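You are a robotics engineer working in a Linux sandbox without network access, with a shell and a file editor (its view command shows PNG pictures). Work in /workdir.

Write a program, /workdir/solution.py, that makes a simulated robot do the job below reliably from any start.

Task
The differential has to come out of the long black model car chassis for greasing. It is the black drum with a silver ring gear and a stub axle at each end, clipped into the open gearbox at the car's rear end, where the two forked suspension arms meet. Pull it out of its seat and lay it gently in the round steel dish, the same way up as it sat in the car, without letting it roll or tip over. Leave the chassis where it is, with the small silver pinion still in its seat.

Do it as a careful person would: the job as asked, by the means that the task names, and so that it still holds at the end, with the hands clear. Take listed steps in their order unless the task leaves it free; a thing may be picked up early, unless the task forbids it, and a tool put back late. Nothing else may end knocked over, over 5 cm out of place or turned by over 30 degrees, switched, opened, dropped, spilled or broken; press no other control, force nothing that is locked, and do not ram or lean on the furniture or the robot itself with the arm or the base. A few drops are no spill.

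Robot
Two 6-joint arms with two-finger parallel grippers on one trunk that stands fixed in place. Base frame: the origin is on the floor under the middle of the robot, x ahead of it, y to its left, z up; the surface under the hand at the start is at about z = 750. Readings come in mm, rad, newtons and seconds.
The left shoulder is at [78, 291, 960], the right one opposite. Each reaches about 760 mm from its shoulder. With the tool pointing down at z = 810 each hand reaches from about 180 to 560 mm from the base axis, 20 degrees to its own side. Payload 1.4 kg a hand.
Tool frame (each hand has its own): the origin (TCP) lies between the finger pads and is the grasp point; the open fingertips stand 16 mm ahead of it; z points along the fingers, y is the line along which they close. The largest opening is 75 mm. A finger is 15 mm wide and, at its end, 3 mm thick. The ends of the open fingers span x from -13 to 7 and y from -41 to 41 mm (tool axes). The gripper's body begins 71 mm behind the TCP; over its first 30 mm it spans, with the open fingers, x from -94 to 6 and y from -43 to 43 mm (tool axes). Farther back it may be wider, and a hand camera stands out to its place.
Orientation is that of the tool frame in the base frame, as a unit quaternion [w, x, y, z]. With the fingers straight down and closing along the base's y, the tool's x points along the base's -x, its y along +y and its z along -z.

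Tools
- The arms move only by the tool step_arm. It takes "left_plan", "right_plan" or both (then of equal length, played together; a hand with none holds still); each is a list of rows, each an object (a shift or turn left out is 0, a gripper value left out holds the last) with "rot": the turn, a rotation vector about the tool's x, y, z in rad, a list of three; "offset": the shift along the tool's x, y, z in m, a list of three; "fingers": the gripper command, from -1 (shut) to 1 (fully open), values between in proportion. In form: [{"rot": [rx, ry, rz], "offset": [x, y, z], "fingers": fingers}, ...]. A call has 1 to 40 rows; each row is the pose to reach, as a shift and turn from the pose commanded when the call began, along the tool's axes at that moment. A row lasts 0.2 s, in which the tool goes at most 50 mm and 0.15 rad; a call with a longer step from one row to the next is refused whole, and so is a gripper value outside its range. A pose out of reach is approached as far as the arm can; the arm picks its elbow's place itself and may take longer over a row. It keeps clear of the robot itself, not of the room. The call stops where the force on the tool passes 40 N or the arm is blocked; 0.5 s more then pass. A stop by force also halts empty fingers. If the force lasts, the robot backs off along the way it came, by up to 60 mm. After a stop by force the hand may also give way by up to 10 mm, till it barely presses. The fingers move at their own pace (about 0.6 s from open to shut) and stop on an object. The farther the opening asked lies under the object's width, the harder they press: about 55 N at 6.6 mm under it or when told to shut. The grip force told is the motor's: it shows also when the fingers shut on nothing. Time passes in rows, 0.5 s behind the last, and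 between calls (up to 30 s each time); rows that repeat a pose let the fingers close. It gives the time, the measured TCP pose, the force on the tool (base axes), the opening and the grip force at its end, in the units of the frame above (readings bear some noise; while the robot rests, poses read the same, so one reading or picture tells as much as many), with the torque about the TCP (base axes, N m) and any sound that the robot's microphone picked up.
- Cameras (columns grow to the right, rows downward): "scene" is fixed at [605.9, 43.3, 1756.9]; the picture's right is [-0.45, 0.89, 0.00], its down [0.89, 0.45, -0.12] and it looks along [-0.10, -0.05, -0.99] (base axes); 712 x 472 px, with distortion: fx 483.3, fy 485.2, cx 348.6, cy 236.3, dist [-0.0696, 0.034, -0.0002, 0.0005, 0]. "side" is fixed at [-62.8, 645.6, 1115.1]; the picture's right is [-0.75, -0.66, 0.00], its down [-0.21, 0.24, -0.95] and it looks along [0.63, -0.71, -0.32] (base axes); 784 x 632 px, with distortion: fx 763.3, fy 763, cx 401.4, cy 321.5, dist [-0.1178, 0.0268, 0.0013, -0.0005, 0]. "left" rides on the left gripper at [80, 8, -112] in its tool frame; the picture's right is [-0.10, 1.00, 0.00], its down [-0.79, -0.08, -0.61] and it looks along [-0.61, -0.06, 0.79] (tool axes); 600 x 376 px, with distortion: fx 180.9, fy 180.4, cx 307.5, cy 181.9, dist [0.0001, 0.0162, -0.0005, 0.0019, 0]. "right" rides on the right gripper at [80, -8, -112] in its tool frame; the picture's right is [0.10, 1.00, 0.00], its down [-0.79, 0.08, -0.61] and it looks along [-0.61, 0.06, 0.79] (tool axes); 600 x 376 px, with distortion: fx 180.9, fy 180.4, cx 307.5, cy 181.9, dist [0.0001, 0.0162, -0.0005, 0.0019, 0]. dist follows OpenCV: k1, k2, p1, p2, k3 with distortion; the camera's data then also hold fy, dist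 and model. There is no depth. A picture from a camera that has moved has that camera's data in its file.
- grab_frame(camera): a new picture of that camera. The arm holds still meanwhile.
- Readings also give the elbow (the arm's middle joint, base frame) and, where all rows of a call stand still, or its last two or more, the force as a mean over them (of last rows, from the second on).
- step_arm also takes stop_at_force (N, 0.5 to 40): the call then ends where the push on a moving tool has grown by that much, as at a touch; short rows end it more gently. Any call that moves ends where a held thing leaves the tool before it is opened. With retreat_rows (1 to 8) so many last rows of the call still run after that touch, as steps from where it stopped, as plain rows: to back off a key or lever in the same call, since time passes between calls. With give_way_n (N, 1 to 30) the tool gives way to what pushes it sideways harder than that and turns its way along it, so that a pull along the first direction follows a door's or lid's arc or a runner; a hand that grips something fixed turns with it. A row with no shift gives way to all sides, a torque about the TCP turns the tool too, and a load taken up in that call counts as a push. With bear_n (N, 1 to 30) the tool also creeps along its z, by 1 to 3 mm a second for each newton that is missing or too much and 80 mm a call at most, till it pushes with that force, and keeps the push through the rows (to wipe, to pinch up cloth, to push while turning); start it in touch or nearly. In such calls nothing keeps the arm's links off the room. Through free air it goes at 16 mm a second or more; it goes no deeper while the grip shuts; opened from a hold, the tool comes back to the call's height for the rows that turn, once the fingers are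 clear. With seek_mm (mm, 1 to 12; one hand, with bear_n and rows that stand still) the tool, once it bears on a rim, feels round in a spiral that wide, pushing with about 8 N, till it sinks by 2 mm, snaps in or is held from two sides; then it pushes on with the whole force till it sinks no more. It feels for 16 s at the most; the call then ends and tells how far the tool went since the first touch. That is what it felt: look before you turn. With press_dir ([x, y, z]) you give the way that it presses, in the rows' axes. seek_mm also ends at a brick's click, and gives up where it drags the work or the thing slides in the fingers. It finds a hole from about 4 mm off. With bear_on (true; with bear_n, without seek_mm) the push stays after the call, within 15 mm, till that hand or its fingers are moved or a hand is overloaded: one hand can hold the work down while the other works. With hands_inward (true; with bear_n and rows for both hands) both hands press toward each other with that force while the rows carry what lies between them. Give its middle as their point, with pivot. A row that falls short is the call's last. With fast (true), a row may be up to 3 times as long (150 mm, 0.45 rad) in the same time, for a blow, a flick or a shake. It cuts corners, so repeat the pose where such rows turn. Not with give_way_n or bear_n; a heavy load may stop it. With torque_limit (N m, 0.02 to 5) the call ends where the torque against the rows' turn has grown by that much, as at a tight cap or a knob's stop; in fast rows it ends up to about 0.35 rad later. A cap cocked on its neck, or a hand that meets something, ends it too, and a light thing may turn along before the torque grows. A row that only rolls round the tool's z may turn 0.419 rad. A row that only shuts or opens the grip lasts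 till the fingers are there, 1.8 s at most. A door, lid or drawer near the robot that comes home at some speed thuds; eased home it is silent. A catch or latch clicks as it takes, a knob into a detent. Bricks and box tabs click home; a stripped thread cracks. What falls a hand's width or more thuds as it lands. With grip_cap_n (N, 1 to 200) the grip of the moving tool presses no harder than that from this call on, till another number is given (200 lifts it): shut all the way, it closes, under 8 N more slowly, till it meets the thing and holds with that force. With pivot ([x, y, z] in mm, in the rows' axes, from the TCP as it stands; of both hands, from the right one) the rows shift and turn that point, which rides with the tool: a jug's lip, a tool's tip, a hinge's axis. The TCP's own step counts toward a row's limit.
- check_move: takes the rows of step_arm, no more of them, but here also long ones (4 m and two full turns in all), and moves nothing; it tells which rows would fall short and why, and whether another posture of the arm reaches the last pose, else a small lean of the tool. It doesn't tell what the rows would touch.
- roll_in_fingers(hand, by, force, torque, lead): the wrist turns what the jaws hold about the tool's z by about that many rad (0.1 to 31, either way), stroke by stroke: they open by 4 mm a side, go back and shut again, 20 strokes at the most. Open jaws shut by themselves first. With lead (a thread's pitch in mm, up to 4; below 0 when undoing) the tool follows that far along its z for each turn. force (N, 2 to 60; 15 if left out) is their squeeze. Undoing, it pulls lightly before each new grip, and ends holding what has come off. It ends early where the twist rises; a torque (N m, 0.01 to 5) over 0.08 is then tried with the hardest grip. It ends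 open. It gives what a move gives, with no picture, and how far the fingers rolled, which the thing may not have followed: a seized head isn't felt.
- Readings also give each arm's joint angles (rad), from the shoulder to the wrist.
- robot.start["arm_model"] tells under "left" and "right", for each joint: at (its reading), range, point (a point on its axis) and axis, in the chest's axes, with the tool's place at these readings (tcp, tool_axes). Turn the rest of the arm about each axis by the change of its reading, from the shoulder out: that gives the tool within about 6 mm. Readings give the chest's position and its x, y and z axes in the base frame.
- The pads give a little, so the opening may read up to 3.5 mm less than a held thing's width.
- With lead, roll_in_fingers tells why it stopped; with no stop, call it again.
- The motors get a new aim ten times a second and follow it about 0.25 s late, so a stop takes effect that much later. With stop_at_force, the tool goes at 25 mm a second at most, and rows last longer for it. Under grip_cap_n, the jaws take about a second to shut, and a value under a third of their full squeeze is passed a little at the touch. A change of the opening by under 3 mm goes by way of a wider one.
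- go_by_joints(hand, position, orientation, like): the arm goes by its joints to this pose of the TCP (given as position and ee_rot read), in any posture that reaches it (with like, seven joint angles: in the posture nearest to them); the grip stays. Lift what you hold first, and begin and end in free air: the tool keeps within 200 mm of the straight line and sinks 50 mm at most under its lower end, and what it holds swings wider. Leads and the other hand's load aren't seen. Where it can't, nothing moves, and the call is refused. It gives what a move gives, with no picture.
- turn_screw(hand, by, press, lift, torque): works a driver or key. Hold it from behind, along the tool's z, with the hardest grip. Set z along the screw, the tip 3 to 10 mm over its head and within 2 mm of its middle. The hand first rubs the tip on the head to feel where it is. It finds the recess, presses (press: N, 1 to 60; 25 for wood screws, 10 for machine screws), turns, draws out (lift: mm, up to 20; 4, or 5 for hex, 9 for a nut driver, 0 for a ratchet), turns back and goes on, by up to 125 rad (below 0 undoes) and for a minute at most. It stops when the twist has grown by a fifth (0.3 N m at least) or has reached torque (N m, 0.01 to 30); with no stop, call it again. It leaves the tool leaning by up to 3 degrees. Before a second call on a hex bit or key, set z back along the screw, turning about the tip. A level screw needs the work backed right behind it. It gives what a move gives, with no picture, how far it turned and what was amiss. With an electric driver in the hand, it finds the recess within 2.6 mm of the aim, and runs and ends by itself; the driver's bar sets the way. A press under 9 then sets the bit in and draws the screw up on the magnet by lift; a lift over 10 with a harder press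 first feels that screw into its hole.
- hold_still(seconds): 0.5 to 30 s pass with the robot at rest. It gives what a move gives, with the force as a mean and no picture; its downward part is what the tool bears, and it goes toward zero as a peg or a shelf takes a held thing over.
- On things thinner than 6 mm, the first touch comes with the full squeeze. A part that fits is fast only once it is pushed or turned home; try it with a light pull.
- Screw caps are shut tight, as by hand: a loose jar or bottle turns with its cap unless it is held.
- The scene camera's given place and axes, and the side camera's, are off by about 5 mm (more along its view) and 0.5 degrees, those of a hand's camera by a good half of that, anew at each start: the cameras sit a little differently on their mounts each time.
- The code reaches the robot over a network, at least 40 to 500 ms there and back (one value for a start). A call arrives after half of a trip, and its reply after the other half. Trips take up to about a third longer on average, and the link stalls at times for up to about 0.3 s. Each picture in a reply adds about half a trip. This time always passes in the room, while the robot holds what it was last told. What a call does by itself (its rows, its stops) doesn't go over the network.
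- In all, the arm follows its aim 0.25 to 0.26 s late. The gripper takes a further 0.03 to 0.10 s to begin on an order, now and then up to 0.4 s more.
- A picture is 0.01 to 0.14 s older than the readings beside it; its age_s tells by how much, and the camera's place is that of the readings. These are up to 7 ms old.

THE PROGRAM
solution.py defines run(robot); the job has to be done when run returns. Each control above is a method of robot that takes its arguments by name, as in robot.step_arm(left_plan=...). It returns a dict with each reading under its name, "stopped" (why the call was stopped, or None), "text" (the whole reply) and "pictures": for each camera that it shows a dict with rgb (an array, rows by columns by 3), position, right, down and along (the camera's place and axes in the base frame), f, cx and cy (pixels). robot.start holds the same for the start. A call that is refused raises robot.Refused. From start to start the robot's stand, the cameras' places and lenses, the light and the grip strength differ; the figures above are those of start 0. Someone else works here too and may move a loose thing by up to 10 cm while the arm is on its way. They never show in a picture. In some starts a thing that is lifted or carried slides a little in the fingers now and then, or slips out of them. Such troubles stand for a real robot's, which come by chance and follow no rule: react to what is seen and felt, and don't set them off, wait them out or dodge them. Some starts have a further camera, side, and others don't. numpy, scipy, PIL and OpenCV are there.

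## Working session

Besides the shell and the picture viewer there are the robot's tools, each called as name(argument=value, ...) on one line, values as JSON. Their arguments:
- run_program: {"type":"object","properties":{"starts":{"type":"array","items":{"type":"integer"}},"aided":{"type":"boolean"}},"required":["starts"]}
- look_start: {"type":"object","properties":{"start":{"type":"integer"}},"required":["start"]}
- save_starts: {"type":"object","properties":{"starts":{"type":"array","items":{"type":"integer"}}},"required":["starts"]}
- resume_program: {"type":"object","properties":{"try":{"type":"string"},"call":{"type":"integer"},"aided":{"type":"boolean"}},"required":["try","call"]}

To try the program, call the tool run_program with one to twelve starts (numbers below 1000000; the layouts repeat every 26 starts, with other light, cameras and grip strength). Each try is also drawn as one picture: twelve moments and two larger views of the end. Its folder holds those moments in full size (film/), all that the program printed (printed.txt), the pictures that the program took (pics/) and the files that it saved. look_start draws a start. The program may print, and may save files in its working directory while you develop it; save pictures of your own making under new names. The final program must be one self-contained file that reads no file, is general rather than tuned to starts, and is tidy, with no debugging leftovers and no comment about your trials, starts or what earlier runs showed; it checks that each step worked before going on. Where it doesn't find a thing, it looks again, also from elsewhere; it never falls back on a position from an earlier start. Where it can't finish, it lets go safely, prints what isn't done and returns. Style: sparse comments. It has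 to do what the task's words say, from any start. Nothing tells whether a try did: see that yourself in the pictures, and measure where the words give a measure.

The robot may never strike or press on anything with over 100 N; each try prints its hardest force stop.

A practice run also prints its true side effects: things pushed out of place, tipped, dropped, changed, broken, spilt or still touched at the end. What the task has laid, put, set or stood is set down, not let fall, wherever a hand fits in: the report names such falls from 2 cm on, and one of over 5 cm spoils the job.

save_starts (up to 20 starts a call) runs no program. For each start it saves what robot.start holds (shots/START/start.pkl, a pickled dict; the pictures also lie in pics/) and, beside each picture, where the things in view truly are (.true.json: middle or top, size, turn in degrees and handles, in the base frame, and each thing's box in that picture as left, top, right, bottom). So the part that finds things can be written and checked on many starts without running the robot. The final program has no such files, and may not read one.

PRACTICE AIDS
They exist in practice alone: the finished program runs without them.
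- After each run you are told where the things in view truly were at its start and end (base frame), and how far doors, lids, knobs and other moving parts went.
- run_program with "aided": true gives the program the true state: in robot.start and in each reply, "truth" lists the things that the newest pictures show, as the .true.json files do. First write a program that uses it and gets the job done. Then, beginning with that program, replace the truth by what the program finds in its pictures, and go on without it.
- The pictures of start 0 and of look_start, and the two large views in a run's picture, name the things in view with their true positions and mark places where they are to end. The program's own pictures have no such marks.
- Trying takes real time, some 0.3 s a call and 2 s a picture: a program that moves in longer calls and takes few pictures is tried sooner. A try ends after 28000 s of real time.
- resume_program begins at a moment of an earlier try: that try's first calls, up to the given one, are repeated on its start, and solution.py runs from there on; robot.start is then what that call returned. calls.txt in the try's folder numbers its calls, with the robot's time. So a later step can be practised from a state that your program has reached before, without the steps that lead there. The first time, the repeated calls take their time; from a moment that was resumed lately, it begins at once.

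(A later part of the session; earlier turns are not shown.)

View /workdir/dev/a.png

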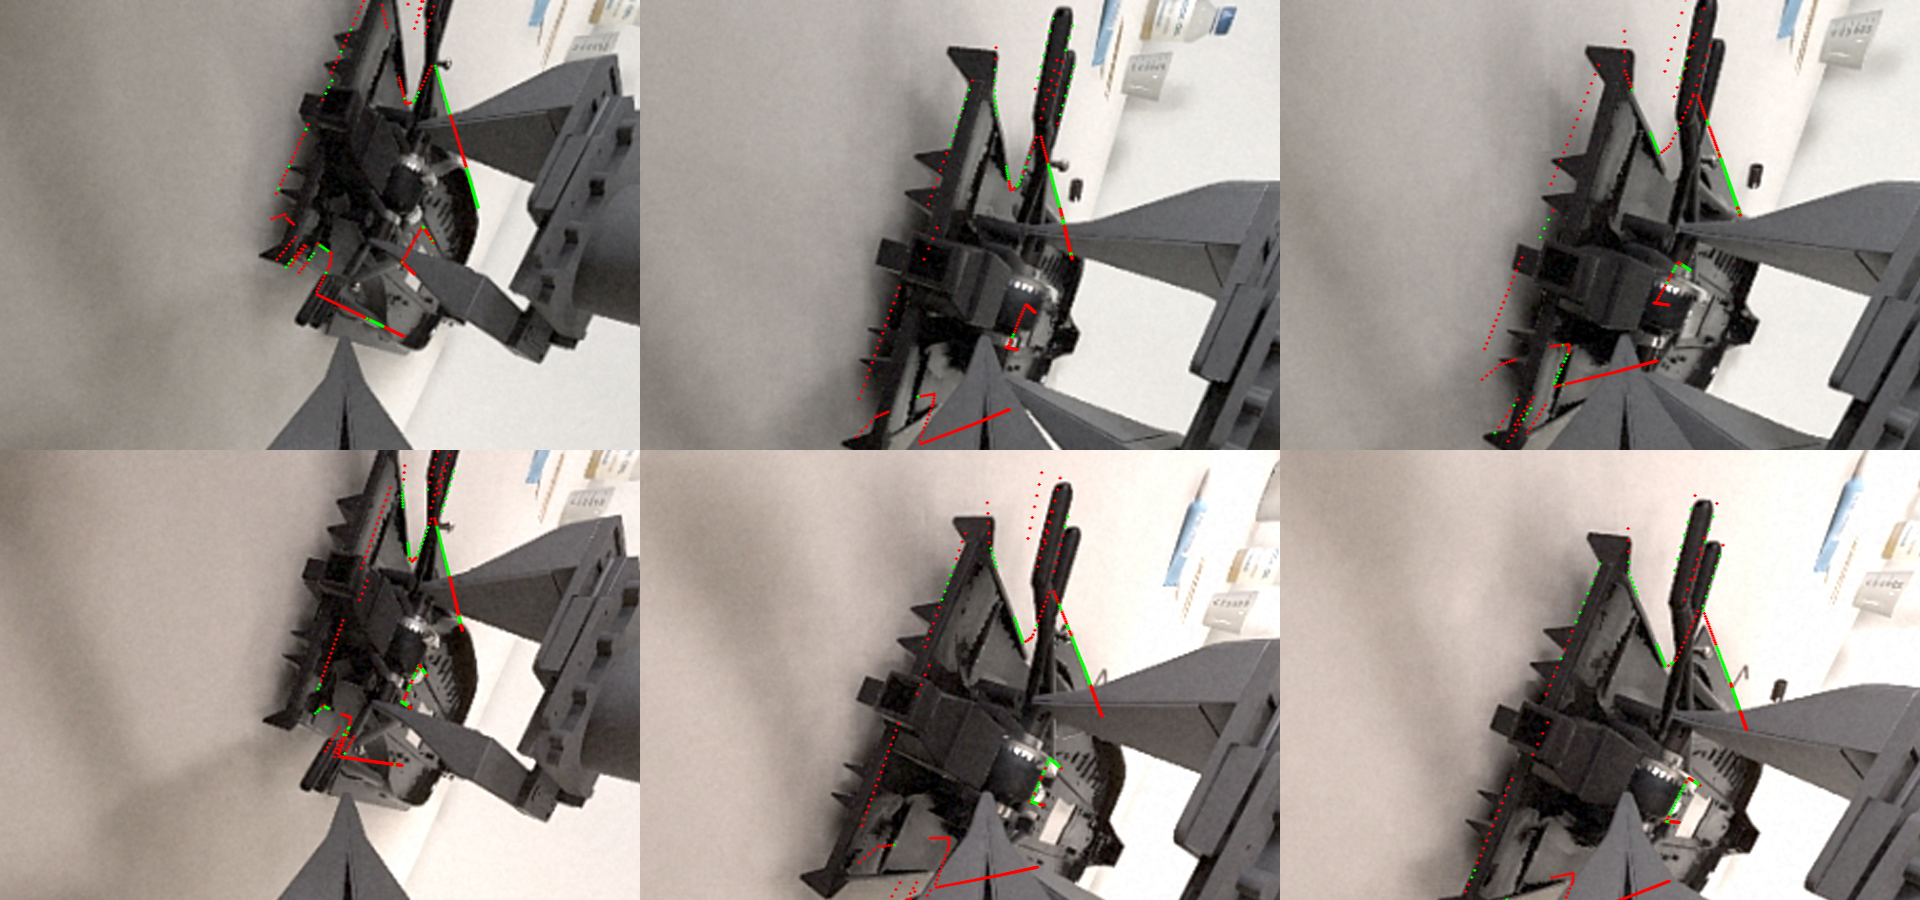

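```bash
cd /workdir/dev; wc -l p0_head.py p1_vision.py p2_arm.py p3_job.py dbg.py mk.py; cat mk.py; cat p0_head.py; cat dbg.py
```

```text
   26 p0_head.py
  221 p1_vision.py
  137 p2_arm.py
  136 p3_job.py
   26 dbg.py
   18 mk.py
  564 total
import numpy as np,sys,re,textwrap
d='/workdir/dev/'
final='final' in sys.argv
def table(name,rows,per):
    items=['('+', '.join('%g'%(round(float(v),1)+0) for v in r)+')' for r in rows]
    return name+' = [\n'+''.join('    '+', '.join(items[i:i+per])+',\n' for i in range(0,len(items),per))+']\n'
V=np.load(d+'fingers.npy')
s=open(d+'p0_head.py').read()
s+='# Edges that stand out against the table: start, end, radius of the rod (or 0).\n'+table('CAR_EDGES',np.load(d+'S1.npy'),2)
s+="# The outlines of the left hand's fingers in the tool's frame, y from each finger's inner face.\nFINGER_EDGES = [\n"
for c in V: s+='    ['+', '.join('('+', '.join('%g'%(round(float(v),1)+0) for v in p)+')' for p in c)+'],\n'
s+=']\n\n\n'
for f in ('p1_vision.py','p2_arm.py','p3_job.py'): s+=open(d+f).read()
for a in sys.argv[1:]:
    if '=' in a: s+='\n'+a+'\n'
if final: s=''.join(l for l in s.splitlines(True) if '# DBG' not in l)
else: s+=open(d+'dbg.py').read()
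open('/workdir/solution.py','w').write(s)
"""Takes the differential out of the model car and lays it in the steel dish (lengths in mm)."""
from itertools import product

import cv2
import numpy as np
from numpy.linalg import inv, norm
from scipy.ndimage import map_coordinates
from scipy.spatial.transform import Rotation

SCORE = {}  # DBG
TABLE = 750
SEAT_HEIGHT = TABLE + 32
RIM_HEIGHT = TABLE + 20
RIM_RADIUS, FLOOR_RADIUS, DISH_DEPTH = 51, 41.5, 17
AXLE_LENGTH = 61.2
OPEN, FINGERTIP = 75, 16
JOINT_STIFFNESS = 1000 * np.array([80, 80, 80, 80, 10, 10, 10])  # N mm / rad

# The car's shape, from the middle of the seated differential: x to the nose, y left, z up.
SILHOUETTE = [(-61, 57), (36, 57), (36, 90), (266, 90), (294, 66), (303, 28), (438, 17), (438, -18),
              (303, -33), (294, -68), (266, -93), (36, -93), (36, -60), (-61, -60)]
WINDOW = [(152, 17), (212, 17), (212, -23), (152, -23)]
DIFFERENTIAL_EDGES = [(0, y0, 0, 0, y1, 0, radius) for *ends, radius in ((-30.5, -19, 4.7), (19, 30.5, 4.7), (-9.5, 4, 11.5))
                      for y0, y1 in (ends, ends[::-1])]
DIFFERENTIAL_EDGES += [(9, -10, 8, 4, -10, 3.5, 0), (-4, -10, -3.5, -9, -10, -8, 0),
                       (3.5, -30.6, 3, -3.5, -30.6, -3, 0), (-3.5, 30.6, -3, 3.5, 30.6, 3, 0)]


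import pickle, builtins, sys
LOG = []
_out = open('notes.txt', 'w')
def fmt(T): return np.round(untwist(T) * ([57.3] * 3 + [1] * 3), 1).tolist()
def note(*a, truth=0, **k):
    r = [e for e in LOG if e['kind'] in ('step_arm', 'hold_still')]
    t = [e for e in LOG if 'truth' in e.get('reply', {})]
    extra = [(x['name'][:5], x['centre'], x.get('yaw'), x.get('tilt', x.get('now'))) for x in t[-1]['reply']['truth'] if x['name'] in ('differential', 'steel parts dish')] if truth and t else ''
    print(r[-1]['reply']['clock'] if r else 0, *[round(float(x), 2) if isinstance(x, (float, np.floating)) else x for x in a], extra, file=_out, flush=True)
    LOG.append(dict(kind='note', a=a, **k))
class Spy:
    def __init__(s, r): s.r = r; s.start = r.start; s.Refused = r.Refused; LOG.append(dict(kind='start', reply=r.start))
    def __getattr__(s, n):
        def f(**k):
            r = getattr(s.r, n)(**k); LOG.append(dict(kind=n, args=k, reply=r))
            if n == 'step_arm':
                odd = [l for l in r['text'].split('\n') if 'heard' in l or 'short' in l or 'reach' in l]
                if odd or r['stopped']: note('!!', odd, r['stopped'])
            return r
        return f
_run = run
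def run(robot):
    try: _run(Spy(robot))
    finally: pickle.dump(LOG, open('log.pkl', 'wb'))
```

```bash
cd /workdir/dev; cat p1_vision.py
```

```text
def pose(rot=None, at=(0, 0, 0)):
    T = np.eye(4)
    T[:3, 3] = at
    if rot is not None:
        T[:3, :3] = rot
    return T


def shift(x, y, z):
    return pose(at=(x, y, z))


def turn(axis, degrees):
    return pose(Rotation.from_euler(axis, degrees, degrees=True).as_matrix())


def apply(T, points):
    return np.asarray(points, float) @ T[:3, :3].T + T[:3, 3]


def twist(x):
    return pose(Rotation.from_rotvec(x[:3]).as_matrix(), x[3:6])


def untwist(T):
    return np.r_[Rotation.from_matrix(T[:3, :3]).as_rotvec(), T[:3, 3]]


def unit(v):
    return v / (norm(v, axis=-1, keepdims=True) + 1e-9)


class View:
    """A picture with its camera's pose T."""

    def __init__(self, picture):
        self.lens = picture
        axes = np.array([picture['right'], picture['down'], picture['along']], float).T
        self.T = pose(Rotation.from_matrix(axes).as_matrix(), picture['position'])
        self.grey = cv2.GaussianBlur(picture['rgb'].astype(np.float32).mean(2), (0, 0), 0.6)
        self.white = np.percentile(self.grey, 70)
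        self.hidden = np.zeros(self.grey.shape, bool)

    def hide(self, points):
        """Ignores the part of the picture that the hull of these points (camera frame) covers."""
        mask = np.zeros(self.grey.shape, np.uint8)
        cv2.fillConvexPoly(mask, cv2.convexHull(np.round(self.pixels(points)).astype(np.int32)), 1)
        self.hidden |= cv2.dilate(mask, np.ones((5, 5))) > 0

    def pixels(self, points):
        c = self.lens
        depth = np.maximum(points[..., 2], 1)
        x, y = np.clip(points[..., 0] / depth, -2, 2), np.clip(points[..., 1] / depth, -2, 2)
        k1, k2, p1, p2, k3 = c['dist']
        r = x * x + y * y
        gain = 1 + k1 * r + k2 * r ** 2 + k3 * r ** 3
        return np.stack([c['f'] * (x * gain + 2 * p1 * x * y + p2 * (r + 2 * x * x)) + c['cx'],
                         c['fy'] * (y * gain + p1 * (r + 2 * y * y) + 2 * p2 * x * y) + c['cy']], -1)

    def read(self, uv):
        return map_coordinates(np.where(self.hidden, np.nan, self.grey), [uv[..., 1], uv[..., 0]], order=1, cval=np.nan)

    def plan(self, frame, xs, ys):
        """The picture laid onto the xy plane of a frame; NaN where it shows nothing."""
        X, Y = np.meshgrid(xs, ys)
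        return self.read(self.pixels(apply(inv(self.T) @ frame, np.dstack([X, Y, 0 * X])))) / self.white


def edge_points(segments, spacing=2.5):
    """Rows of point, direction and rod radius along segments (start, end, rod radius)."""
    rows = []
    for s in np.asarray(segments, float):
        length = norm(s[3:6] - s[:3])
        trim = min(1.5, length / 3)
        way = (s[3:6] - s[:3]) / length
        for d in np.linspace(trim, length - trim, max(2, int((length - 2 * trim) / spacing) + 1)):
            rows.append(np.r_[s[:3] + d * way, way, s[6]])
    return np.array(rows)


def outline(view, T, model):
    """Pixels and outward normals of a model's edges; T is the model in the camera."""
    points, ways = apply(T, model[:, :3]), model[:, 3:6] @ T[:3, :3].T
    along = unit(view.pixels(points + ways) - view.pixels(points))
    return view.pixels(points + unit(np.cross(ways, points)) * model[:, 6:]), along[:, ::-1] * [1, -1]


def profiles(view, uv, normals, reach):
    steps = np.arange(-reach - 2, reach + 2.01, 0.5)
    values = view.read(uv[:, None] + normals[:, None] * steps[None, :, None])
    return steps[4:-4], np.nan_to_num(values), ~np.isnan(values).any(1)


def dark_edges(view, uv, normals, reach, contrast=0.55):
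    """The steps from a dark thing to the bright table that lie nearest to an outline."""
    steps, values, ok = profiles(view, uv, normals, reach)
    inside, outside = values[:, :-8], values[:, 8:]
    valid = (inside < contrast * outside) & (outside > 0.3 * view.white)
    score = valid * (values[:, 5:-3] - values[:, 3:-5]) * np.exp(-0.5 * (steps / reach) ** 2)
    best, rows = score.argmax(1), np.arange(len(uv))
    ok &= (score[rows, best] > 0.05 * view.white) & (best > 0) & (best < len(steps) - 1)
    rise = np.maximum(np.diff(values[rows[:, None], best[:, None] + np.arange(9)]), 0) ** 2
    fine = rise @ (np.arange(8) - 3.5) / 2 / (rise.sum(1) + 1e-9)
    return uv + normals * (steps[best] + fine)[:, None], ok


def finger_edges(view, uv, normals, reach):
    return dark_edges(view, uv, normals, reach, 0.7)


def faint_edges(view, uv, normals, reach):
    """The steps of either sign that lie nearest to an outline."""
    steps, values, ok = profiles(view, uv, normals, reach)
    for along in (-1.5, 1.5):
        values = values + profiles(view, uv + along * normals[:, ::-1] * [1, -1], normals, reach)[1]
    values = np.log(np.maximum(values / (3 * view.white), 0.2))
    slope = np.abs(values[:, 5:-3] - values[:, 3:-5])
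    best = (slope * np.exp(-0.5 * (steps / reach) ** 2)).argmax(1)
    ok &= (slope[np.arange(len(uv)), best] > 0.02) & (best > 0) & (best < len(steps) - 1)
    return uv + normals * steps[best][:, None], ok & (values.min(1) > np.log(0.25))


def fit(view, guess, model, find, reaches, spread):
    """Robust fit of a model's pose in the camera; also gives which edge points agree."""
    x = np.zeros(7)  # turn, shift and the picture's edge bias
    prior = np.diag(1 / np.r_[spread, 0.3] ** 2)
    for reach in reaches:
        uv, normals = outline(view, guess @ twist(x), model)
        found, ok = find(view, uv, normals, reach)

        def misfit(x):
            return ((outline(view, guess @ twist(x), model)[0] - found) * normals).sum(1) + x[6]

        r = misfit(x)
        J = np.stack([(misfit(x + e) - r) / e.sum() for e in np.diag([1e-4] * 3 + [1e-2] * 4)], 1)
        dx = np.zeros(7)
        for scale in (0.6, 0.3, 0.2, 0.2):
            w = 2 * ok / (1 + ((r + J @ dx) / (scale * reach)) ** 2) ** 2
            dx = -np.linalg.solve(J.T @ (J * w[:, None]) + prior, J.T @ (w * r) + prior @ x)
        x = x + dx
    return guess @ twist(x), ok & (np.abs(misfit(x)) < 0.8)


def best_fit(view, guesses, *how):
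    return max((fit(view, guess, *how) for guess in guesses), key=lambda f: f[1].sum())


def snap(view, guess, model, span=20):
    """The likeliest poses of a dark model, from a search over turns, distances and picture shifts."""
    level = np.log(np.clip(view.grey / view.white, 0.15, 0.7))
    slopes = np.gradient(cv2.GaussianBlur(level, (0, 0), 2))
    gy, gx = [np.pad(g * ~view.hidden, 4 * span)[::2, ::2].copy() for g in slopes]
    size, found = 2 * span + 1, []
    for angles in product((-4, 0, 4), (-4, 0, 4), (-6, -3, 0, 3, 6)):
        for scale in (0.86, 0.93, 1, 1.07, 1.14):
            T = guess @ twist(np.r_[np.radians(angles), 0, 0, 0])
            T[:3, 3] *= scale
            uv, normals = outline(view, T, model)
            cells = np.round(uv / 2).astype(int) + span
            keep = np.unique(cells[:, 0] // 2 * 4096 + cells[:, 1] // 2, return_index=True)[1]
            keep = keep[((cells[keep] >= 0) & (cells[keep] <= np.subtract(gx.shape[::-1], size))).all(1)]
            score = np.zeros((size, size), np.float32)
            for (u, v), (nu, nv) in zip(cells[keep].tolist(), normals[keep].tolist()):
                score += nu * gx[v:v + size, u:u + size] + nv * gy[v:v + size, u:u + size]
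            _, top, _, at = cv2.minMaxLoc(score / np.sqrt(len(keep) + 1))
            found.append((top, shift(*(2 * np.subtract(at, span) * T[2, 3] / view.lens['f']), 0) @ T))
    return [T for _, T in sorted(found, key=lambda f: -f[0])[:8]]


def search_chassis(view):
    """The seat's frame from the chassis's silhouette anywhere on the table, or None."""
    cell, half = 4, 80
    xs, ys = np.arange(-50, 1250, cell), np.arange(-700, 700, cell)
    dark = np.clip((0.55 - view.plan(shift(0, 0, TABLE + 10), xs, ys)) / 0.3, 0, 1)
    dark = np.nan_to_num(dark, nan=0.5).astype(np.float32)
    best = (0.45, None)
    for yaw in range(-60, 61, 3):
        frame = turn('z', yaw) @ shift(-190, 0, 0)
        shape = np.zeros((2 * half + 1,) * 2, np.uint8)
        for corners, value in ((SILHOUETTE, 1), (WINDOW, 0)):
            corners = apply(frame, np.c_[corners, np.zeros(len(corners))])[:, :2] / cell + half
            cv2.fillPoly(shape, [np.round(corners).astype(np.int32)], value)
        inner = shape - cv2.erode(shape, np.ones((9, 9)))
        outer = cv2.dilate(shape, np.ones((9, 9))) - shape
        kernel = (inner / inner.sum() - outer / outer.sum()).astype(np.float32)
        _, score, _, (i, j) = cv2.minMaxLoc(cv2.filter2D(dark, -1, kernel))
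        if score > best[0]:
            best = score, shift(xs[i], ys[j], SEAT_HEIGHT) @ frame
    SCORE['car'] = best[0]  # DBG
    return best[1]


def search_dish(view, frame, span, heights=(0,)):
    """The rough frame of the dish's rim, within span of a level frame's origin, or None."""
    cell, margin = 2, 30
    xs = np.arange(-span - margin * cell, span + margin * cell, cell)
    spots = np.add.outer(1j * np.arange(-margin, margin + 1), np.arange(-margin, margin + 1)) * cell

    def circles(radius, height):
        plan = view.plan(frame @ shift(0, 0, height), xs, xs)
        gy, gx = np.nan_to_num(np.gradient(cv2.GaussianBlur(np.log(np.maximum(plan, 0.25)), (0, 0), 0.7), cell))
        # Edge directions as doubled angles, so that either sign of contrast counts.
        field = (gx + 1j * gy) ** 2 / (gx ** 2 + gy ** 2 + 0.01 ** 2)
        ring = np.exp(-0.5 * ((np.abs(spots) - radius) / 1.3) ** 2)
        ring = ring / ring.sum() * np.exp(2j * np.angle(spots))
        return cv2.filter2D(field.real, -1, ring.real) + cv2.filter2D(field.imag, -1, ring.imag)

    scores = np.array([0.6 * circles(RIM_RADIUS, h) + 0.4 * circles(FLOOR_RADIUS, h - DISH_DEPTH) for h in heights])
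    scores = scores[:, margin:-margin, margin:-margin]
    k, j, i = np.unravel_index(scores.argmax(), scores.shape)
    SCORE['dish'] = scores.max()  # DBG
    return frame @ shift(xs[i + margin], xs[j + margin], heights[k]) if scores.max() > 0.35 else None


def dish_outline(eye):
    """Edge points of the rim, and of the floor as far as it shows from this place."""
    a = np.radians(np.arange(0, 360, 3))
    rim, floor = [np.c_[r * np.cos(a), r * np.sin(a), z + 0 * a, np.sin(a), -np.cos(a), 0 * a, 0 * a]
                  for r, z in ((RIM_RADIUS, 0), (FLOOR_RADIUS, -DISH_DEPTH))]
    crossing = floor[:, :2] + (eye[:2] - floor[:, :2]) * DISH_DEPTH / (eye[2] + DISH_DEPTH)
    return np.vstack([rim, floor[norm(crossing, axis=1) < RIM_RADIUS - 5]])
```

```bash
cd /workdir/dev; cat p2_arm.py; cat p3_job.py
```

```text
DOWN = turn('y', 180)
CAR = edge_points(CAR_EDGES)
DIFFERENTIAL = edge_points(DIFFERENTIAL_EDGES, 1)


class Trouble(Exception):
    """A step didn't work."""


class Arm:
    """One arm. Poses are in the frame of its own readings, which is a little off the room's."""

    def __init__(self, robot, side):
        self.robot, self.side = robot, side
        self.model = robot.start['arm_model'][side]
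        self.take(robot.start)
        self.aim = self.pose
        self.told_mount = self.mount = inv(self.pose) @ View(robot.start['pictures'][side]).T

    def take(self, reading):
        w, x, y, z = reading[self.side + '_ee_rot']
        self.pose = pose(Rotation.from_quat([x, y, z, w]).as_matrix(), reading[self.side + '_position'])
        self.gap = reading[self.side + '_finger_gap']
        self.joints = np.array(reading[self.side + '_joint angles'])

    def plan(self, poses, gap=None):
        rows = []
        for T in poses:
            x = untwist(inv(self.aim) @ T)
            rows.append({'rot': x[:3].tolist(), 'offset': (x[3:] / 1000).tolist()})
            if gap is not None:
                rows[-1]['fingers'] = float(2 * gap / OPEN - 1)
        return {self.side + '_plan': rows}

    def reaches(self, *poses):
        return 'short' not in self.robot.check_move(**self.plan(poses))['text']

    def play(self, poses, gap=None):
        reply = self.robot.step_arm(**self.plan(poses, gap))
        self.take(reply)
        self.aim = poses[-1]
        if reply['stopped'] or 'out of reach' in reply['text']:
            self.aim = self.pose
            raise Trouble(f"the {self.side} arm stopped: {reply['stopped'] or 'out of reach'}")

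    def move(self, target, step=30, gap=None):
        start, x = self.aim, untwist(inv(self.aim) @ target)
        count = int(max(norm(x[3:]) / step, norm(x[:3]) / 0.12)) + 1
        poses = [start @ twist(x * (i + 1) / count) for i in range(count)] + [target]
        for first in range(0, len(poses), 40):
            self.play(poses[first:first + 40], gap)

    def steer(self, target, step=15):
        """Moves the aim by what the measured pose lacks, which makes up for the soft joints."""
        self.move(pose(target[:3, :3] @ self.pose[:3, :3].T @ self.aim[:3, :3],
                       self.aim[:3, 3] + target[:3, 3] - self.pose[:3, 3]), step)

    def rise(self, height, step=15):
        self.move(shift(0, 0, height) @ self.aim, step)

    def grip(self, gap):
        self.play([self.aim] * 5, gap)

    def forward(self, joints):
        T, m = np.eye(4), self.model
        for axis, point, angle in zip(m['axis'], m['point'], joints - m['at']):
            rot = Rotation.from_rotvec(np.multiply(axis, angle)).as_matrix()
            T = T @ pose(rot, point - rot @ point)
        return T @ pose(np.transpose(m['tool_axes']), m['tcp'])

    def flex(self, force):
        """The change of aim that makes the resting fingertips exert this force and no other."""
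        here, tip = self.forward(self.joints), (0, 0, FINGERTIP)
        levers = [(apply(self.forward(self.joints + e), tip) - apply(here, tip)) / 1e-4 for e in np.eye(7) * 1e-4]
        return inv(here) @ self.forward(self.joints + np.dot(levers, force) / JOINT_STIFFNESS)

    def look(self):
        view = View(self.robot.grab_frame(camera=self.side)['pictures'][self.side])
        self.pose = view.T @ inv(self.told_mount)
        view.T = self.pose @ self.mount
        for corners in self.fingers() + [list(product((-94, 6), (-55, 55), (-62, -100)))]:
            view.hide(apply(inv(self.mount), corners))
        return view

    def fingers(self):
        outlines = [np.add(c, [0, sign * self.gap / 2, 0]) for c, sign in zip(FINGER_EDGES, (-1, 1))]
        return outlines if self.side == 'left' else [c[::-1] * [1, -1, 1] for c in outlines]

    def calibrate(self):
        """Finds how the camera sits on the hand, from the open fingers against the table."""
        model = np.vstack([edge_points(np.c_[c[:-1], c[1:], np.zeros(len(c) - 1)], 3) for c in self.fingers()])
        view = self.look()
        view.hidden[:] = False
        T, agree = fit(view, inv(self.told_mount), model, finger_edges, (8, 5, 3, 2), [0.005] * 3 + [2.5] * 3)
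        note('cal', self.side, agree.mean(), fmt(inv(self.told_mount) @ inv(T)))  # DBG
        if agree.mean() < 0.6:
            return False
        self.mount = inv(T)
        return True

    def see_chassis(self, guess, need=130):
        view = self.look()
        near = inv(view.T) @ guess
        T, agree = fit(view, near, CAR, dark_edges, (4, 3, 2), [0.02] * 3 + [5] * 3)
        first = agree.sum()  # DBG
        if agree.sum() < 200:
            wide = best_fit(view, snap(view, near, CAR), CAR, dark_edges, (7, 5, 3, 2), [0.1] * 3 + [30] * 3)
            if wide[1].sum() > 1.1 * agree.sum():
                T, agree = wide
        note('car', self.side, first, agree.sum(), fmt(inv(view.T @ T) @ self.pose)[3:], fmt(inv(guess) @ view.T @ T), T=T, mount=self.mount)  # DBG
        if agree.sum() < need or (view.T @ T)[2, 2] < np.cos(np.radians(12)):
            raise Trouble(f'the {self.side} camera lost the chassis')
        return view.T @ T

    def see_dish(self, view, guess):
        found = search_dish(view, guess, 160, range(-24, 25, 6))
        if found is None:
            note('nodish', SCORE['dish'])  # DBG
            raise Trouble(f'the {self.side} camera lost the dish')
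        near = inv(view.T) @ found
        guesses = [inv(view.T) @ guess] + [pose(near[:3, :3], near[:3, 3] * scale + [x, y, 0])
                                           for scale in (0.95, 1, 1.05, 1.1, 1.15)
                                           for x, y in ((0, 0), (-3, 0), (3, 0), (0, -3), (0, 3))]
        T, agree = best_fit(view, guesses, dish_outline(inv(near)[:3, 3]), faint_edges, (5, 4, 3, 3, 2, 2),
                            [0.03, 0.03, 1e-4, 10, 10, 10])
        note('dish', SCORE['dish'], agree.mean(), fmt(inv(view.T @ T) @ self.pose)[3:], fmt(inv(guess) @ view.T @ T), T=T, mount=self.mount)  # DBG
        return pose(guess[:3, :3], (view.T @ T)[:3, 3])

    def see_differential(self, view, guess, slack):
        """The differential's frame near a guess, or None."""
        near = inv(view.T) @ guess
        guesses = [near @ shift(x, y, 0) for x in (0, -slack, slack) for y in (0, -slack, slack)]
        T, agree = best_fit(view, guesses, DIFFERENTIAL, dark_edges, (6, 4, 3, 2), [0.05, 1e-4, 0.1, 4, 4, 2])
        note('diff', agree.sum(), fmt(inv(near) @ T), T=T, mount=self.mount)  # DBG
        return view.T @ T if agree.sum() > 24 else None


# Tool poses in the frame of the differential: the left hand grips the axle's ends, the right one
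# presses its shut fingers on the block behind the gearbox.
GRIP = turn('y', -20) @ DOWN @ shift(-1, 0, -9)
HOLD = shift(-36, -1, 3) @ turn('z', 31) @ turn('y', -58) @ turn('z', -88) @ DOWN @ shift(0, 0, -FINGERTIP)
WAIT = shift(-35, -90, 35) @ HOLD
# In the dish it lies on its ring gear and the far stub axle, so it is put down partly tilted.
LAY = shift(0, 3, 0) @ turn('x', 9)


class Job:
    def __init__(self, robot):
        self.robot = robot
        self.left, self.right = Arm(robot, 'left'), Arm(robot, 'right')

    def park(self):
        self.left.move(shift(290, 330, 880) @ turn('z', 70) @ DOWN, gap=OPEN)
        self.right.move(shift(270, -200, 880) @ turn('z', -60) @ DOWN, gap=OPEN)

    def fixed_view(self):
        return View(self.robot.grab_frame(camera='scene')['pictures']['scene'])

    def home_in(self, arm, see, frame, target, stages):
        """Comes down on a target in stages, each until the hand is seen to be over it."""
        for height, slack in stages:
            for _ in range(8):
                arm.steer(frame @ shift(0, 0, height) @ target(), 15 if height > 20 else 4)
                frame = see(frame)
                off = (inv(frame) @ arm.pose @ inv(target()))[:3, 3]
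                if norm(off[:2] * [0.7, 1]) < slack and off[2] - height < 1.5 + height / 3:
                    break
            else:
                raise Trouble(f'the {arm.side} hand does not settle on its place')
        return frame

    def see_dish(self, guess):
        view = self.left.look()
        if abs(self.left.gap - AXLE_LENGTH) > 3:
            raise Trouble('the differential slipped out')
        self.left.see_differential(view, self.left.pose @ inv(self.held), 3)
        view.hide(apply(inv(self.left.mount) @ inv(self.held), list(product((-8, 8), (-31, 31), (-8, 8)))))
        return self.left.see_dish(view, guess)

    def do(self):
        left, right = self.left, self.right
        self.park()
        left.calibrate()
        right.calibrate()
        view = self.fixed_view()
        rough_seat = seat = search_chassis(view)
        rough_dish = search_dish(view, shift(430, 150, RIM_HEIGHT), 330)
        note('found', SCORE['car'], SCORE['dish'], fmt(seat), rough_dish[:3, 3])  # DBG

        right.move(seat @ shift(-10, -20, 90) @ HOLD, gap=0)
        right_seat = right.see_chassis(seat)
        right.steer(right_seat @ WAIT, 25)

        left.move(seat @ shift(0, 0, 75) @ GRIP, gap=69)
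        seat = left.see_chassis(seat)
        seat = self.home_in(left, left.see_chassis, seat, lambda: GRIP, ((45, 6), (24, 2.5), (15, 1.5), (7, 2), (0, 1.8)))
        left.grip(0)
        seat = left.see_chassis(seat)
        self.held = held = inv(seat) @ left.pose
        note('GRIP', left.gap, fmt(held @ inv(GRIP)))  # DBG

        right_seat = right.see_chassis(right_seat, 70)
        for place in ((-15, -20, 16), (0, 0, 8)):
            right.steer(right_seat @ shift(*place) @ HOLD)
            right_seat = right.see_chassis(right_seat, 70)
        right.steer(right_seat @ shift(0, 0, -5) @ HOLD, 3)
        touch = right.aim
        ramp = [touch @ right.flex([0, 0, -f]) for f in np.linspace(0, 6, 7)]
        right.play(ramp[1:] + ramp[-1:])
        note('PRESS', fmt(inv(right_seat) @ right.pose @ inv(HOLD)))  # DBG

        low = left.pose[2, 3]
        for _ in range(12):
            left.rise(4, 2)
            note('pull', round(left.pose[2, 3] - low, 1))  # DBG
            if left.pose[2, 3] > low + 5:
                break
        left.steer(seat @ shift(0, 0, 20) @ held, 4)
        right.play(ramp[-2::-1])
        right.steer(right_seat @ shift(-10, -10, 10) @ HOLD, 5)
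        right.move(right_seat @ WAIT)
        left.steer(seat @ shift(0, 0, 33) @ held, 6)
        seat = left.see_chassis(seat)
        left.steer(seat @ shift(0, 0, 33) @ held, 6)
        right.move(shift(270, -200, 880) @ turn('z', -60) @ DOWN)

        middle = rough_dish[:3, 3] + seat[:3, 3] - rough_seat[:3, 3]
        for yaw in (0, -30, 30, -60, 60, 90):
            dish = pose(seat[:3, :3], middle) @ turn('z', yaw)
            if left.reaches(dish @ shift(0, 0, 40) @ held, shift(-12, 0, -20) @ dish @ LAY @ held):
                break
        note('yaw', yaw)  # DBG
        left.move(shift(0, 0, 44) @ dish @ held, 15)
        dish = self.see_dish(dish)
        dish = self.home_in(left, self.see_dish, dish, lambda: LAY @ self.held, ((28, 6), (14, 3), (6, 3)))
        stalled = 0
        for _ in range(20):
            before = left.pose[2, 3]
            left.rise(-2, 1)
            height = (inv(dish) @ left.pose @ inv(LAY @ self.held))[2, 3]
            stalled = stalled + 1 if before - left.pose[2, 3] < 0.6 else 0
            note('lower', height, stalled, truth=1)  # DBG
            if stalled >= (2 if height < 2.5 else 6):
                break
        dish = self.see_dish(dish)
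        laid = left.pose @ inv(self.held)
        left.grip(OPEN)
        note('opened', fmt(inv(dish) @ left.pose @ inv(self.held)), truth=1)  # DBG
        left.look()  # DBG
        left.move(dish @ shift(0, -3, 14) @ inv(dish) @ left.aim, 3)
        left.rise(45)
        view = left.look()
        dish = left.see_dish(view, dish)
        left.see_differential(view, laid @ shift(0, -3, 0) @ turn('x', 8), 5)
        self.park()
        self.fixed_view()
        note('end', truth=1)  # DBG


def run(robot):
    job = Job(robot)
    try:
        job.do()
    except (Trouble, robot.Refused) as trouble:
        print('Not done:', trouble)
        if job.left.gap < 50:
            job.left.move(shift(0, 0, 40) @ job.left.aim, gap=OPEN)
            job.left.look()
            job.park()
            job.left.look()
            job.fixed_view()
```

```bash
cd /workdir; ls runs; ls runs/015_start9; cat runs/015_start9/notes.txt | cut -c1-220; cat dev/summ.py dev/hand.py
```

```text
002_start0
003_start0
003_start1
003_start2
003_start3
004_start2
005_start0
006_start1
007_start0
008_start1
008_start2
009_start1
009_start2
010_start0
010_start1
011_start0
012_start1
013_start0
014_start1
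014_start2
014_start3
014_start4
015_start10
015_start11
015_start12
015_start5
015_start6
015_start7
015_start8
015_start9
calls.txt
film
film.png
log.pkl
notes.txt
pics
printed.txt
solution.py
5.6 cal left 0.99 [-0.1, 0.0, 0.1, 0.3, -0.3, 1.3] 
5.6 cal right 0.86 [-0.0, -0.0, -0.1, 0.7, -1.8, 0.6] 
5.6 found 0.84 0.75 [0.0, 0.0, 0.0, 448.0, 60.0, 782.0] [330. 236. 770.] 
8.7 car right 45 283 [-63.5, -41.7, 91.9] [3.8, 2.0, -1.0, 2.0, 14.9, 11.2] 
13.5 car left 117 255 [-8.9, -2.3, 78.0] [-0.5, -2.0, -1.0, 9.1, 2.3, 8.6] 
15.1 car left 257 257 [-1.0, -5.1, 58.5] [-0.1, 0.1, 0.3, -0.3, 2.1, -0.3] 
16.4 car left 218 218 [-0.4, -0.7, 33.4] [0.1, -0.1, 0.1, -1.2, 0.7, 0.2] 
17.9 car left 206 206 [-1.5, 0.2, 22.5] [-0.0, 0.0, -0.0, -0.7, -0.2, -0.1] 
19.2 car left 198 198 [-1.0, -0.2, 15.1] [0.0, 0.0, 0.0, -0.8, -0.1, 0.3] 
20.9 car left 191 191 [-0.9, 0.7, 7.8] [0.1, -0.0, -0.0, -0.6, -0.7, 0.1] 
23.1 car left 202 202 [-1.0, 1.2, 7.9] [-0.2, 0.0, -0.1, 0.3, 0.1, -0.3] 
23.1 GRIP 61.4 [0.3, 0.0, 0.3, 1.1, 1.2, -0.9] 
23.1 car right 93 93 [-75.6, -93.7, 48.9] [-0.4, -0.6, -1.0, -1.9, -2.6, 0.9] 
25.4 car right 149 149 [-64.8, -25.4, 27.8] [0.0, 1.0, 1.1, -0.8, -2.1, -0.6] 
27.0 car right 126 126 [-51.1, -5.8, 21.0] [0.3, -0.3, -0.5, 3.1, -1.4, -0.9] 
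31.4 PRESS [-0.3, 0.7, 0.1, -1.0, 0.1, -9.0] 
32.7 pull 0.4 
33.9 !! ['heard: pop'] None 
33.9 pull 0.7 
35.3 pull 2.5 
36.5 pull 3.8 
37.8 pull 5.8 
45.9 car left 231 231 [-1.6, 1.9, 40.9] [0.0, -0.1, 0.1, 1.6, -1.0, 1.1] 
49.8 yaw 0 
53.8 diff 54 [-0.4, -0.0, -0.4, -1.9, 1.4, -0.5] 
53.8 dish 0.47 0.59 [4.5, -6.2, 52.3] [1.1, 1.3, 0.0, -5.9, 8.0, -3.3] 
55.7 diff 55 [-0.1, 0.0, 0.1, -1.1, 1.2, -1.1] 
55.7 dish 0.41 0.5 [-0.6, 3.9, 49.9] [-1.8, -1.2, 0.0, 3.1, -3.7, -8.8] 
57.4 diff 44 [0.0, 0.0, 0.1, -1.6, 1.3, -0.7] 
57.4 dish 0.37 0.44 [-1.1, 3.6, 30.7] [-1.0, 1.1, -0.0, -3.0, 0.7, 3.9] 
59.4 diff 40 [-0.4, -0.0, 0.2, -1.1, 1.1, -1.3] 
59.4 dish 0.38 0.41 [14.3, 7.1, 7.0] [-2.1, 3.9, -0.0, -13.2, -5.2, 17.8] 
62.1 diff 46 [-0.4, 0.0, 0.1, -1.9, 1.3, -0.6] 
62.1 nodish 0.35 
from vis import *
import sys,os,re
def key(p): return [int(x) for x in re.findall(r'\d+',os.path.basename(p))]
for d in sorted(sum((glob.glob('/workdir/runs/%s*'%a) for a in sys.argv[1:]),[]),key=key):
    L=pickle.load(open(d+'/log.pkl','rb')); ts=[e['reply']['truth'] for e in L if 'truth' in e.get('reply',{})]
    def lastof(n):
        for t in ts[::-1]:
            if get(t,n): return get(t,n)[0]
    N=[e['a'] for e in L if e['kind']=='note']
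    g=[a for a in N if a[0]=='GRIP']; df=[a for a in N if a[0]=='diff']
    o=os.path.basename(d)+' t=%d'%[e['reply']['clock'] for e in L if e['kind']=='step_arm'][-1]
    if g: o+=' grip %s'%g[0][2][3:]
    if ts:
        D,S,C=lastof('differential'),lastof('steel parts dish'),lastof('crown gear'); S0=get(ts[0],'steel parts dish')[0]
        o+=' diff-dish %s yaw %d tilt %d gear %.0f dishmoved %s'%(np.subtract(D['centre'],S['centre']).astype(int),D['yaw'],D['tilt'],C['now'],np.subtract(S['centre'],S0['centre']).astype(int)[:2])
    print(o,[a[1] for a in N if a[0]=='yaw'],'low',[(a[1].round(1).item(),a[2]) for a in N if a[0]=='lower'][-1:],'last',df and (int(df[-1][1]),df[-1][2][2:5]),open(d+'/printed.txt').read().strip()[:90])
from vis import *
import sys
for run in sys.argv[1:]:
  print(run); on=False
  for e in runlog(run):
    if e['kind']=='note' and e['a'][0]=='GRIP': on=True; print(e['a'])
    if e['kind']=='step_arm' and on:
        r=e['reply']; ts=r.get('truth',[]); d=get(ts,'differential'); c=get(ts,'crown gear')
        print(r['clock'],'LR'['right_plan' in e['args']],len(list(e['args'].values())[0]),np.round(r['left_position']).astype(int),r['left_finger_gap'],r['left_grip_force'],d and (d[0]['centre'],d[0]['yaw'],d[0]['tilt']),c and (c[0]['now'],c[0]['handles'][0]),[l for l in r['text'].split('\n') if 'heard' in l],r['stopped'] or '')
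```

```bash
cd /workdir; cat dev/vis.py; cat dev/common.py; cat dev/dishdata.py; ls dev
```

```text
from common import *
import time
exec(open('/workdir/dev/p0_head.py').read()+open('/workdir/dev/p1_vision.py').read())
np.set_printoptions(suppress=True,precision=1,linewidth=170)
def show(v,T,M,inl=None,r=90,k=3):
    uv,n=outline(v,T,M); c=np.median(uv,0); o=crop(v.lens['rgb'],c,r,k,0.7).copy()
    for i,p in enumerate((uv-c+r)*k):
        if abs(p).max()<3000: cv2.circle(o,tuple(int(a*16) for a in p),16,(0,255,0) if inl is None or inl[i] else (255,0,0),-1,cv2.LINE_AA,4)
    return o
a=np.arange(0,360,3)*np.pi/180
RIM=np.c_[RIM_RADIUS*np.cos(a),RIM_RADIUS*np.sin(a),0*a,np.sin(a),-np.cos(a),0*a,0*a]
CAR=edge_points(np.load('/workdir/dev/S1.npy'))
def looks(name):
    """(note, view) pairs"""
    L=runlog(name); out=[]; last=None
    for e in L:
        if e['kind']=='grab_frame': last=e
        if e['kind']=='note' and 'T' in e: out.append((e,View(last['reply']['pictures'][last['args']['camera']])))
    return out
def full(v,T,M,inl=None,k=1.5):
    o=cv2.resize((255*(v.lens['rgb']/255.)**.7).astype(np.uint8),None,fx=k,fy=k,interpolation=cv2.INTER_CUBIC)
    uv,n=outline(v,T,M)
    if inl is None:
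        q,ok=(faint_edges if M is RIM else dark_edges)(v,uv,n,2); inl=ok&(norm(q-uv,axis=1)<1)
    for i,p in enumerate((uv+.5)*k-.5):
        if abs(p).max()<3000: cv2.circle(o,tuple(int(a*16) for a in p),14,(0,255,0) if inl[i] else (255,0,0),-1,cv2.LINE_AA,4)
    return o
FE=np.load('/workdir/dev/fingers.npy')
def qp(r,side):
    w,x,y,z=r[side+'_ee_rot']; return pose(Rotation.from_quat([x,y,z,w]).as_matrix(),r[side+'_position'])
def mask(v,mount,gap,side):
    m=[1,1 if side=='left' else -1,1]
    for c,sg in zip(FE,(-1,1)): v.hide(apply(inv(mount),(c+[0,sg*gap/2,0])*m))
    v.hide(apply(inv(mount),list(product((-94,6),(-55,55),(-62,-100)))))
    return v
def oldviews():
    out=[]
    for run in ('005_start0','007_start0'):
        for e in runlog(run):
            if e['kind']=='pic' and 'T' in e and e['tag']!='up':
                v=mask(View(e['reply']['pictures'][e['cam']]),e['mount'],e['arm'][e['cam']+'_finger_gap'],e['cam']); out.append((run+e['tag'],e['cam'],v,e['T']))
    return out
def newviews(run,kind='car'):
    out=[]
    for e in runlog(run):
        if e['kind'] in('start','step_arm'): rd=e['reply']
        if e['kind']=='grab_frame': last=e
        if e['kind']=='note' and 'T' in e and e['a'][0]==kind:
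            cam=last['args']['camera']; out.append((run,cam,mask(View(last['reply']['pictures'][cam]),e['mount'],rd[cam+'_finger_gap'],cam),e['T']))
    return out
import pickle, json, glob, numpy as np, cv2
from PIL import Image
def load(i): return pickle.load(open(f'/workdir/shots/{i}/start.pkl','rb'))
def truth(i):
    d={}
    for f in sorted(glob.glob(f'/workdir/shots/{i}/pics/*.true.json')):
        for t in json.load(open(f))['things']:
            d.setdefault((t['name'],tuple(t['centre'])),t)
    return list(d.values())
def get(ts,n): return [t for t in ts if t['name']==n]
def sheet(ims,cols,name):
    h=max(i.shape[0] for i in ims); w=max(i.shape[1] for i in ims)
    rows=(len(ims)+cols-1)//cols
    S=np.zeros((rows*h,cols*w,3),np.uint8)
    for k,i in enumerate(ims):
        if i.ndim==2: i=np.dstack([i]*3)
        S[k//cols*h:k//cols*h+i.shape[0],k%cols*w:k%cols*w+i.shape[1]]=i
    Image.fromarray(S).save(name)
def project(c,P):
    P=np.atleast_2d(np.asarray(P,float))-np.asarray(c['position'])
    z=P@np.asarray(c['along']); x=P@np.asarray(c['right'])/z; y=P@np.asarray(c['down'])/z
    k1,k2,p1,p2,k3=c['dist']; r=x*x+y*y; g=1+k1*r+k2*r*r+k3*r**3
    xd=x*g+2*p1*x*y+p2*(r+2*x*x); yd=y*g+p1*(r+2*y*y)+2*p2*x*y
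    return np.stack([c['f']*xd+c['cx'],c['fy']*yd+c['cy']],-1)
def crop(im,uv,r,k,gamma=0.55):
    M=np.array([[k,0,(r-uv[0])*k],[0,k,(r-uv[1])*k]],float)
    o=cv2.warpAffine(im,M,(int(2*r*k),int(2*r*k)),flags=cv2.INTER_CUBIC)
    return (255*(o/255.)**gamma).astype(np.uint8)
def runlog(name): return pickle.load(open(glob.glob(f'/workdir/runs/{name}*/**/log.pkl',recursive=True)[0],'rb'))
def zoom(im,x0,y0,x1,y1,k,gamma=0.6,grid=20):
    M=np.array([[k,0,-x0*k],[0,k,-y0*k]],float)
    o=cv2.warpAffine(im,M,(int((x1-x0)*k),int((y1-y0)*k)),flags=cv2.INTER_CUBIC)
    o=(255*(o/255.)**gamma).astype(np.uint8)
    if grid:
        for x in range(-(-x0//grid)*grid,x1,grid):
            cv2.line(o,(int((x-x0)*k),0),(int((x-x0)*k),8),(255,0,0),1); cv2.putText(o,str(x),(int((x-x0)*k)+2,20),0,0.4,(255,0,0),1)
        for y in range(-(-y0//grid)*grid,y1,grid):
            cv2.line(o,(0,int((y-y0)*k)),(8,int((y-y0)*k)),(255,0,0),1); cv2.putText(o,str(y),(10,int((y-y0)*k)+4),0,0.4,(255,0,0),1)
    return o
from vis import *
def dishviews(runs):
    out=[]
    for run in runs:
        prev=None
        for e in runlog(run):
            if e['kind'] in('start','step_arm'): rd=e['reply']
            if e['kind']=='start': told=inv(qp(rd,'left'))@View(rd['pictures']['left']).T
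            if e['kind']=='grab_frame': last=e
            if e['kind']=='note' and 'T' in e and e['a'][0]=='dish':
                v=mask(View(last['reply']['pictures']['left']),e['mount'],rd['left_finger_gap'],'left'); P=v.T@inv(told); v.T=P@e['mount']
                ts=last['reply']['truth']; d=get(ts,'differential'); s=get(ts,'steel parts dish')
                if not d or not s: continue
                rel=np.array(d[0]['centre'])-s[0]['centre']-[0,0,11]
                D=v.T@e['T']; c=(P@shift(-1,0,11))[:3,3]
                D[:3,3]=c-D[:3,:3]@rel
                out.append((run,v,D))
    return out
S0.npy
S1.npy
a.png
b.png
ba0.pkl
ba0.py
ba1.py
ba2.py
base1.py
c.png
coll.py
common.py
dbg.py
dishdata.py
dishfn.py
explore_base.py
fingers.npy
hand.py
kin.py
mk.py
mk1.py
model0.py
p0_head.py
p1_vision.py
p2_arm.py
p3_job.py
probe.py
proto1.py
proto2.py
proto3.py
summ.py
t.py
trk.py
views1.pkl
vis.py
```

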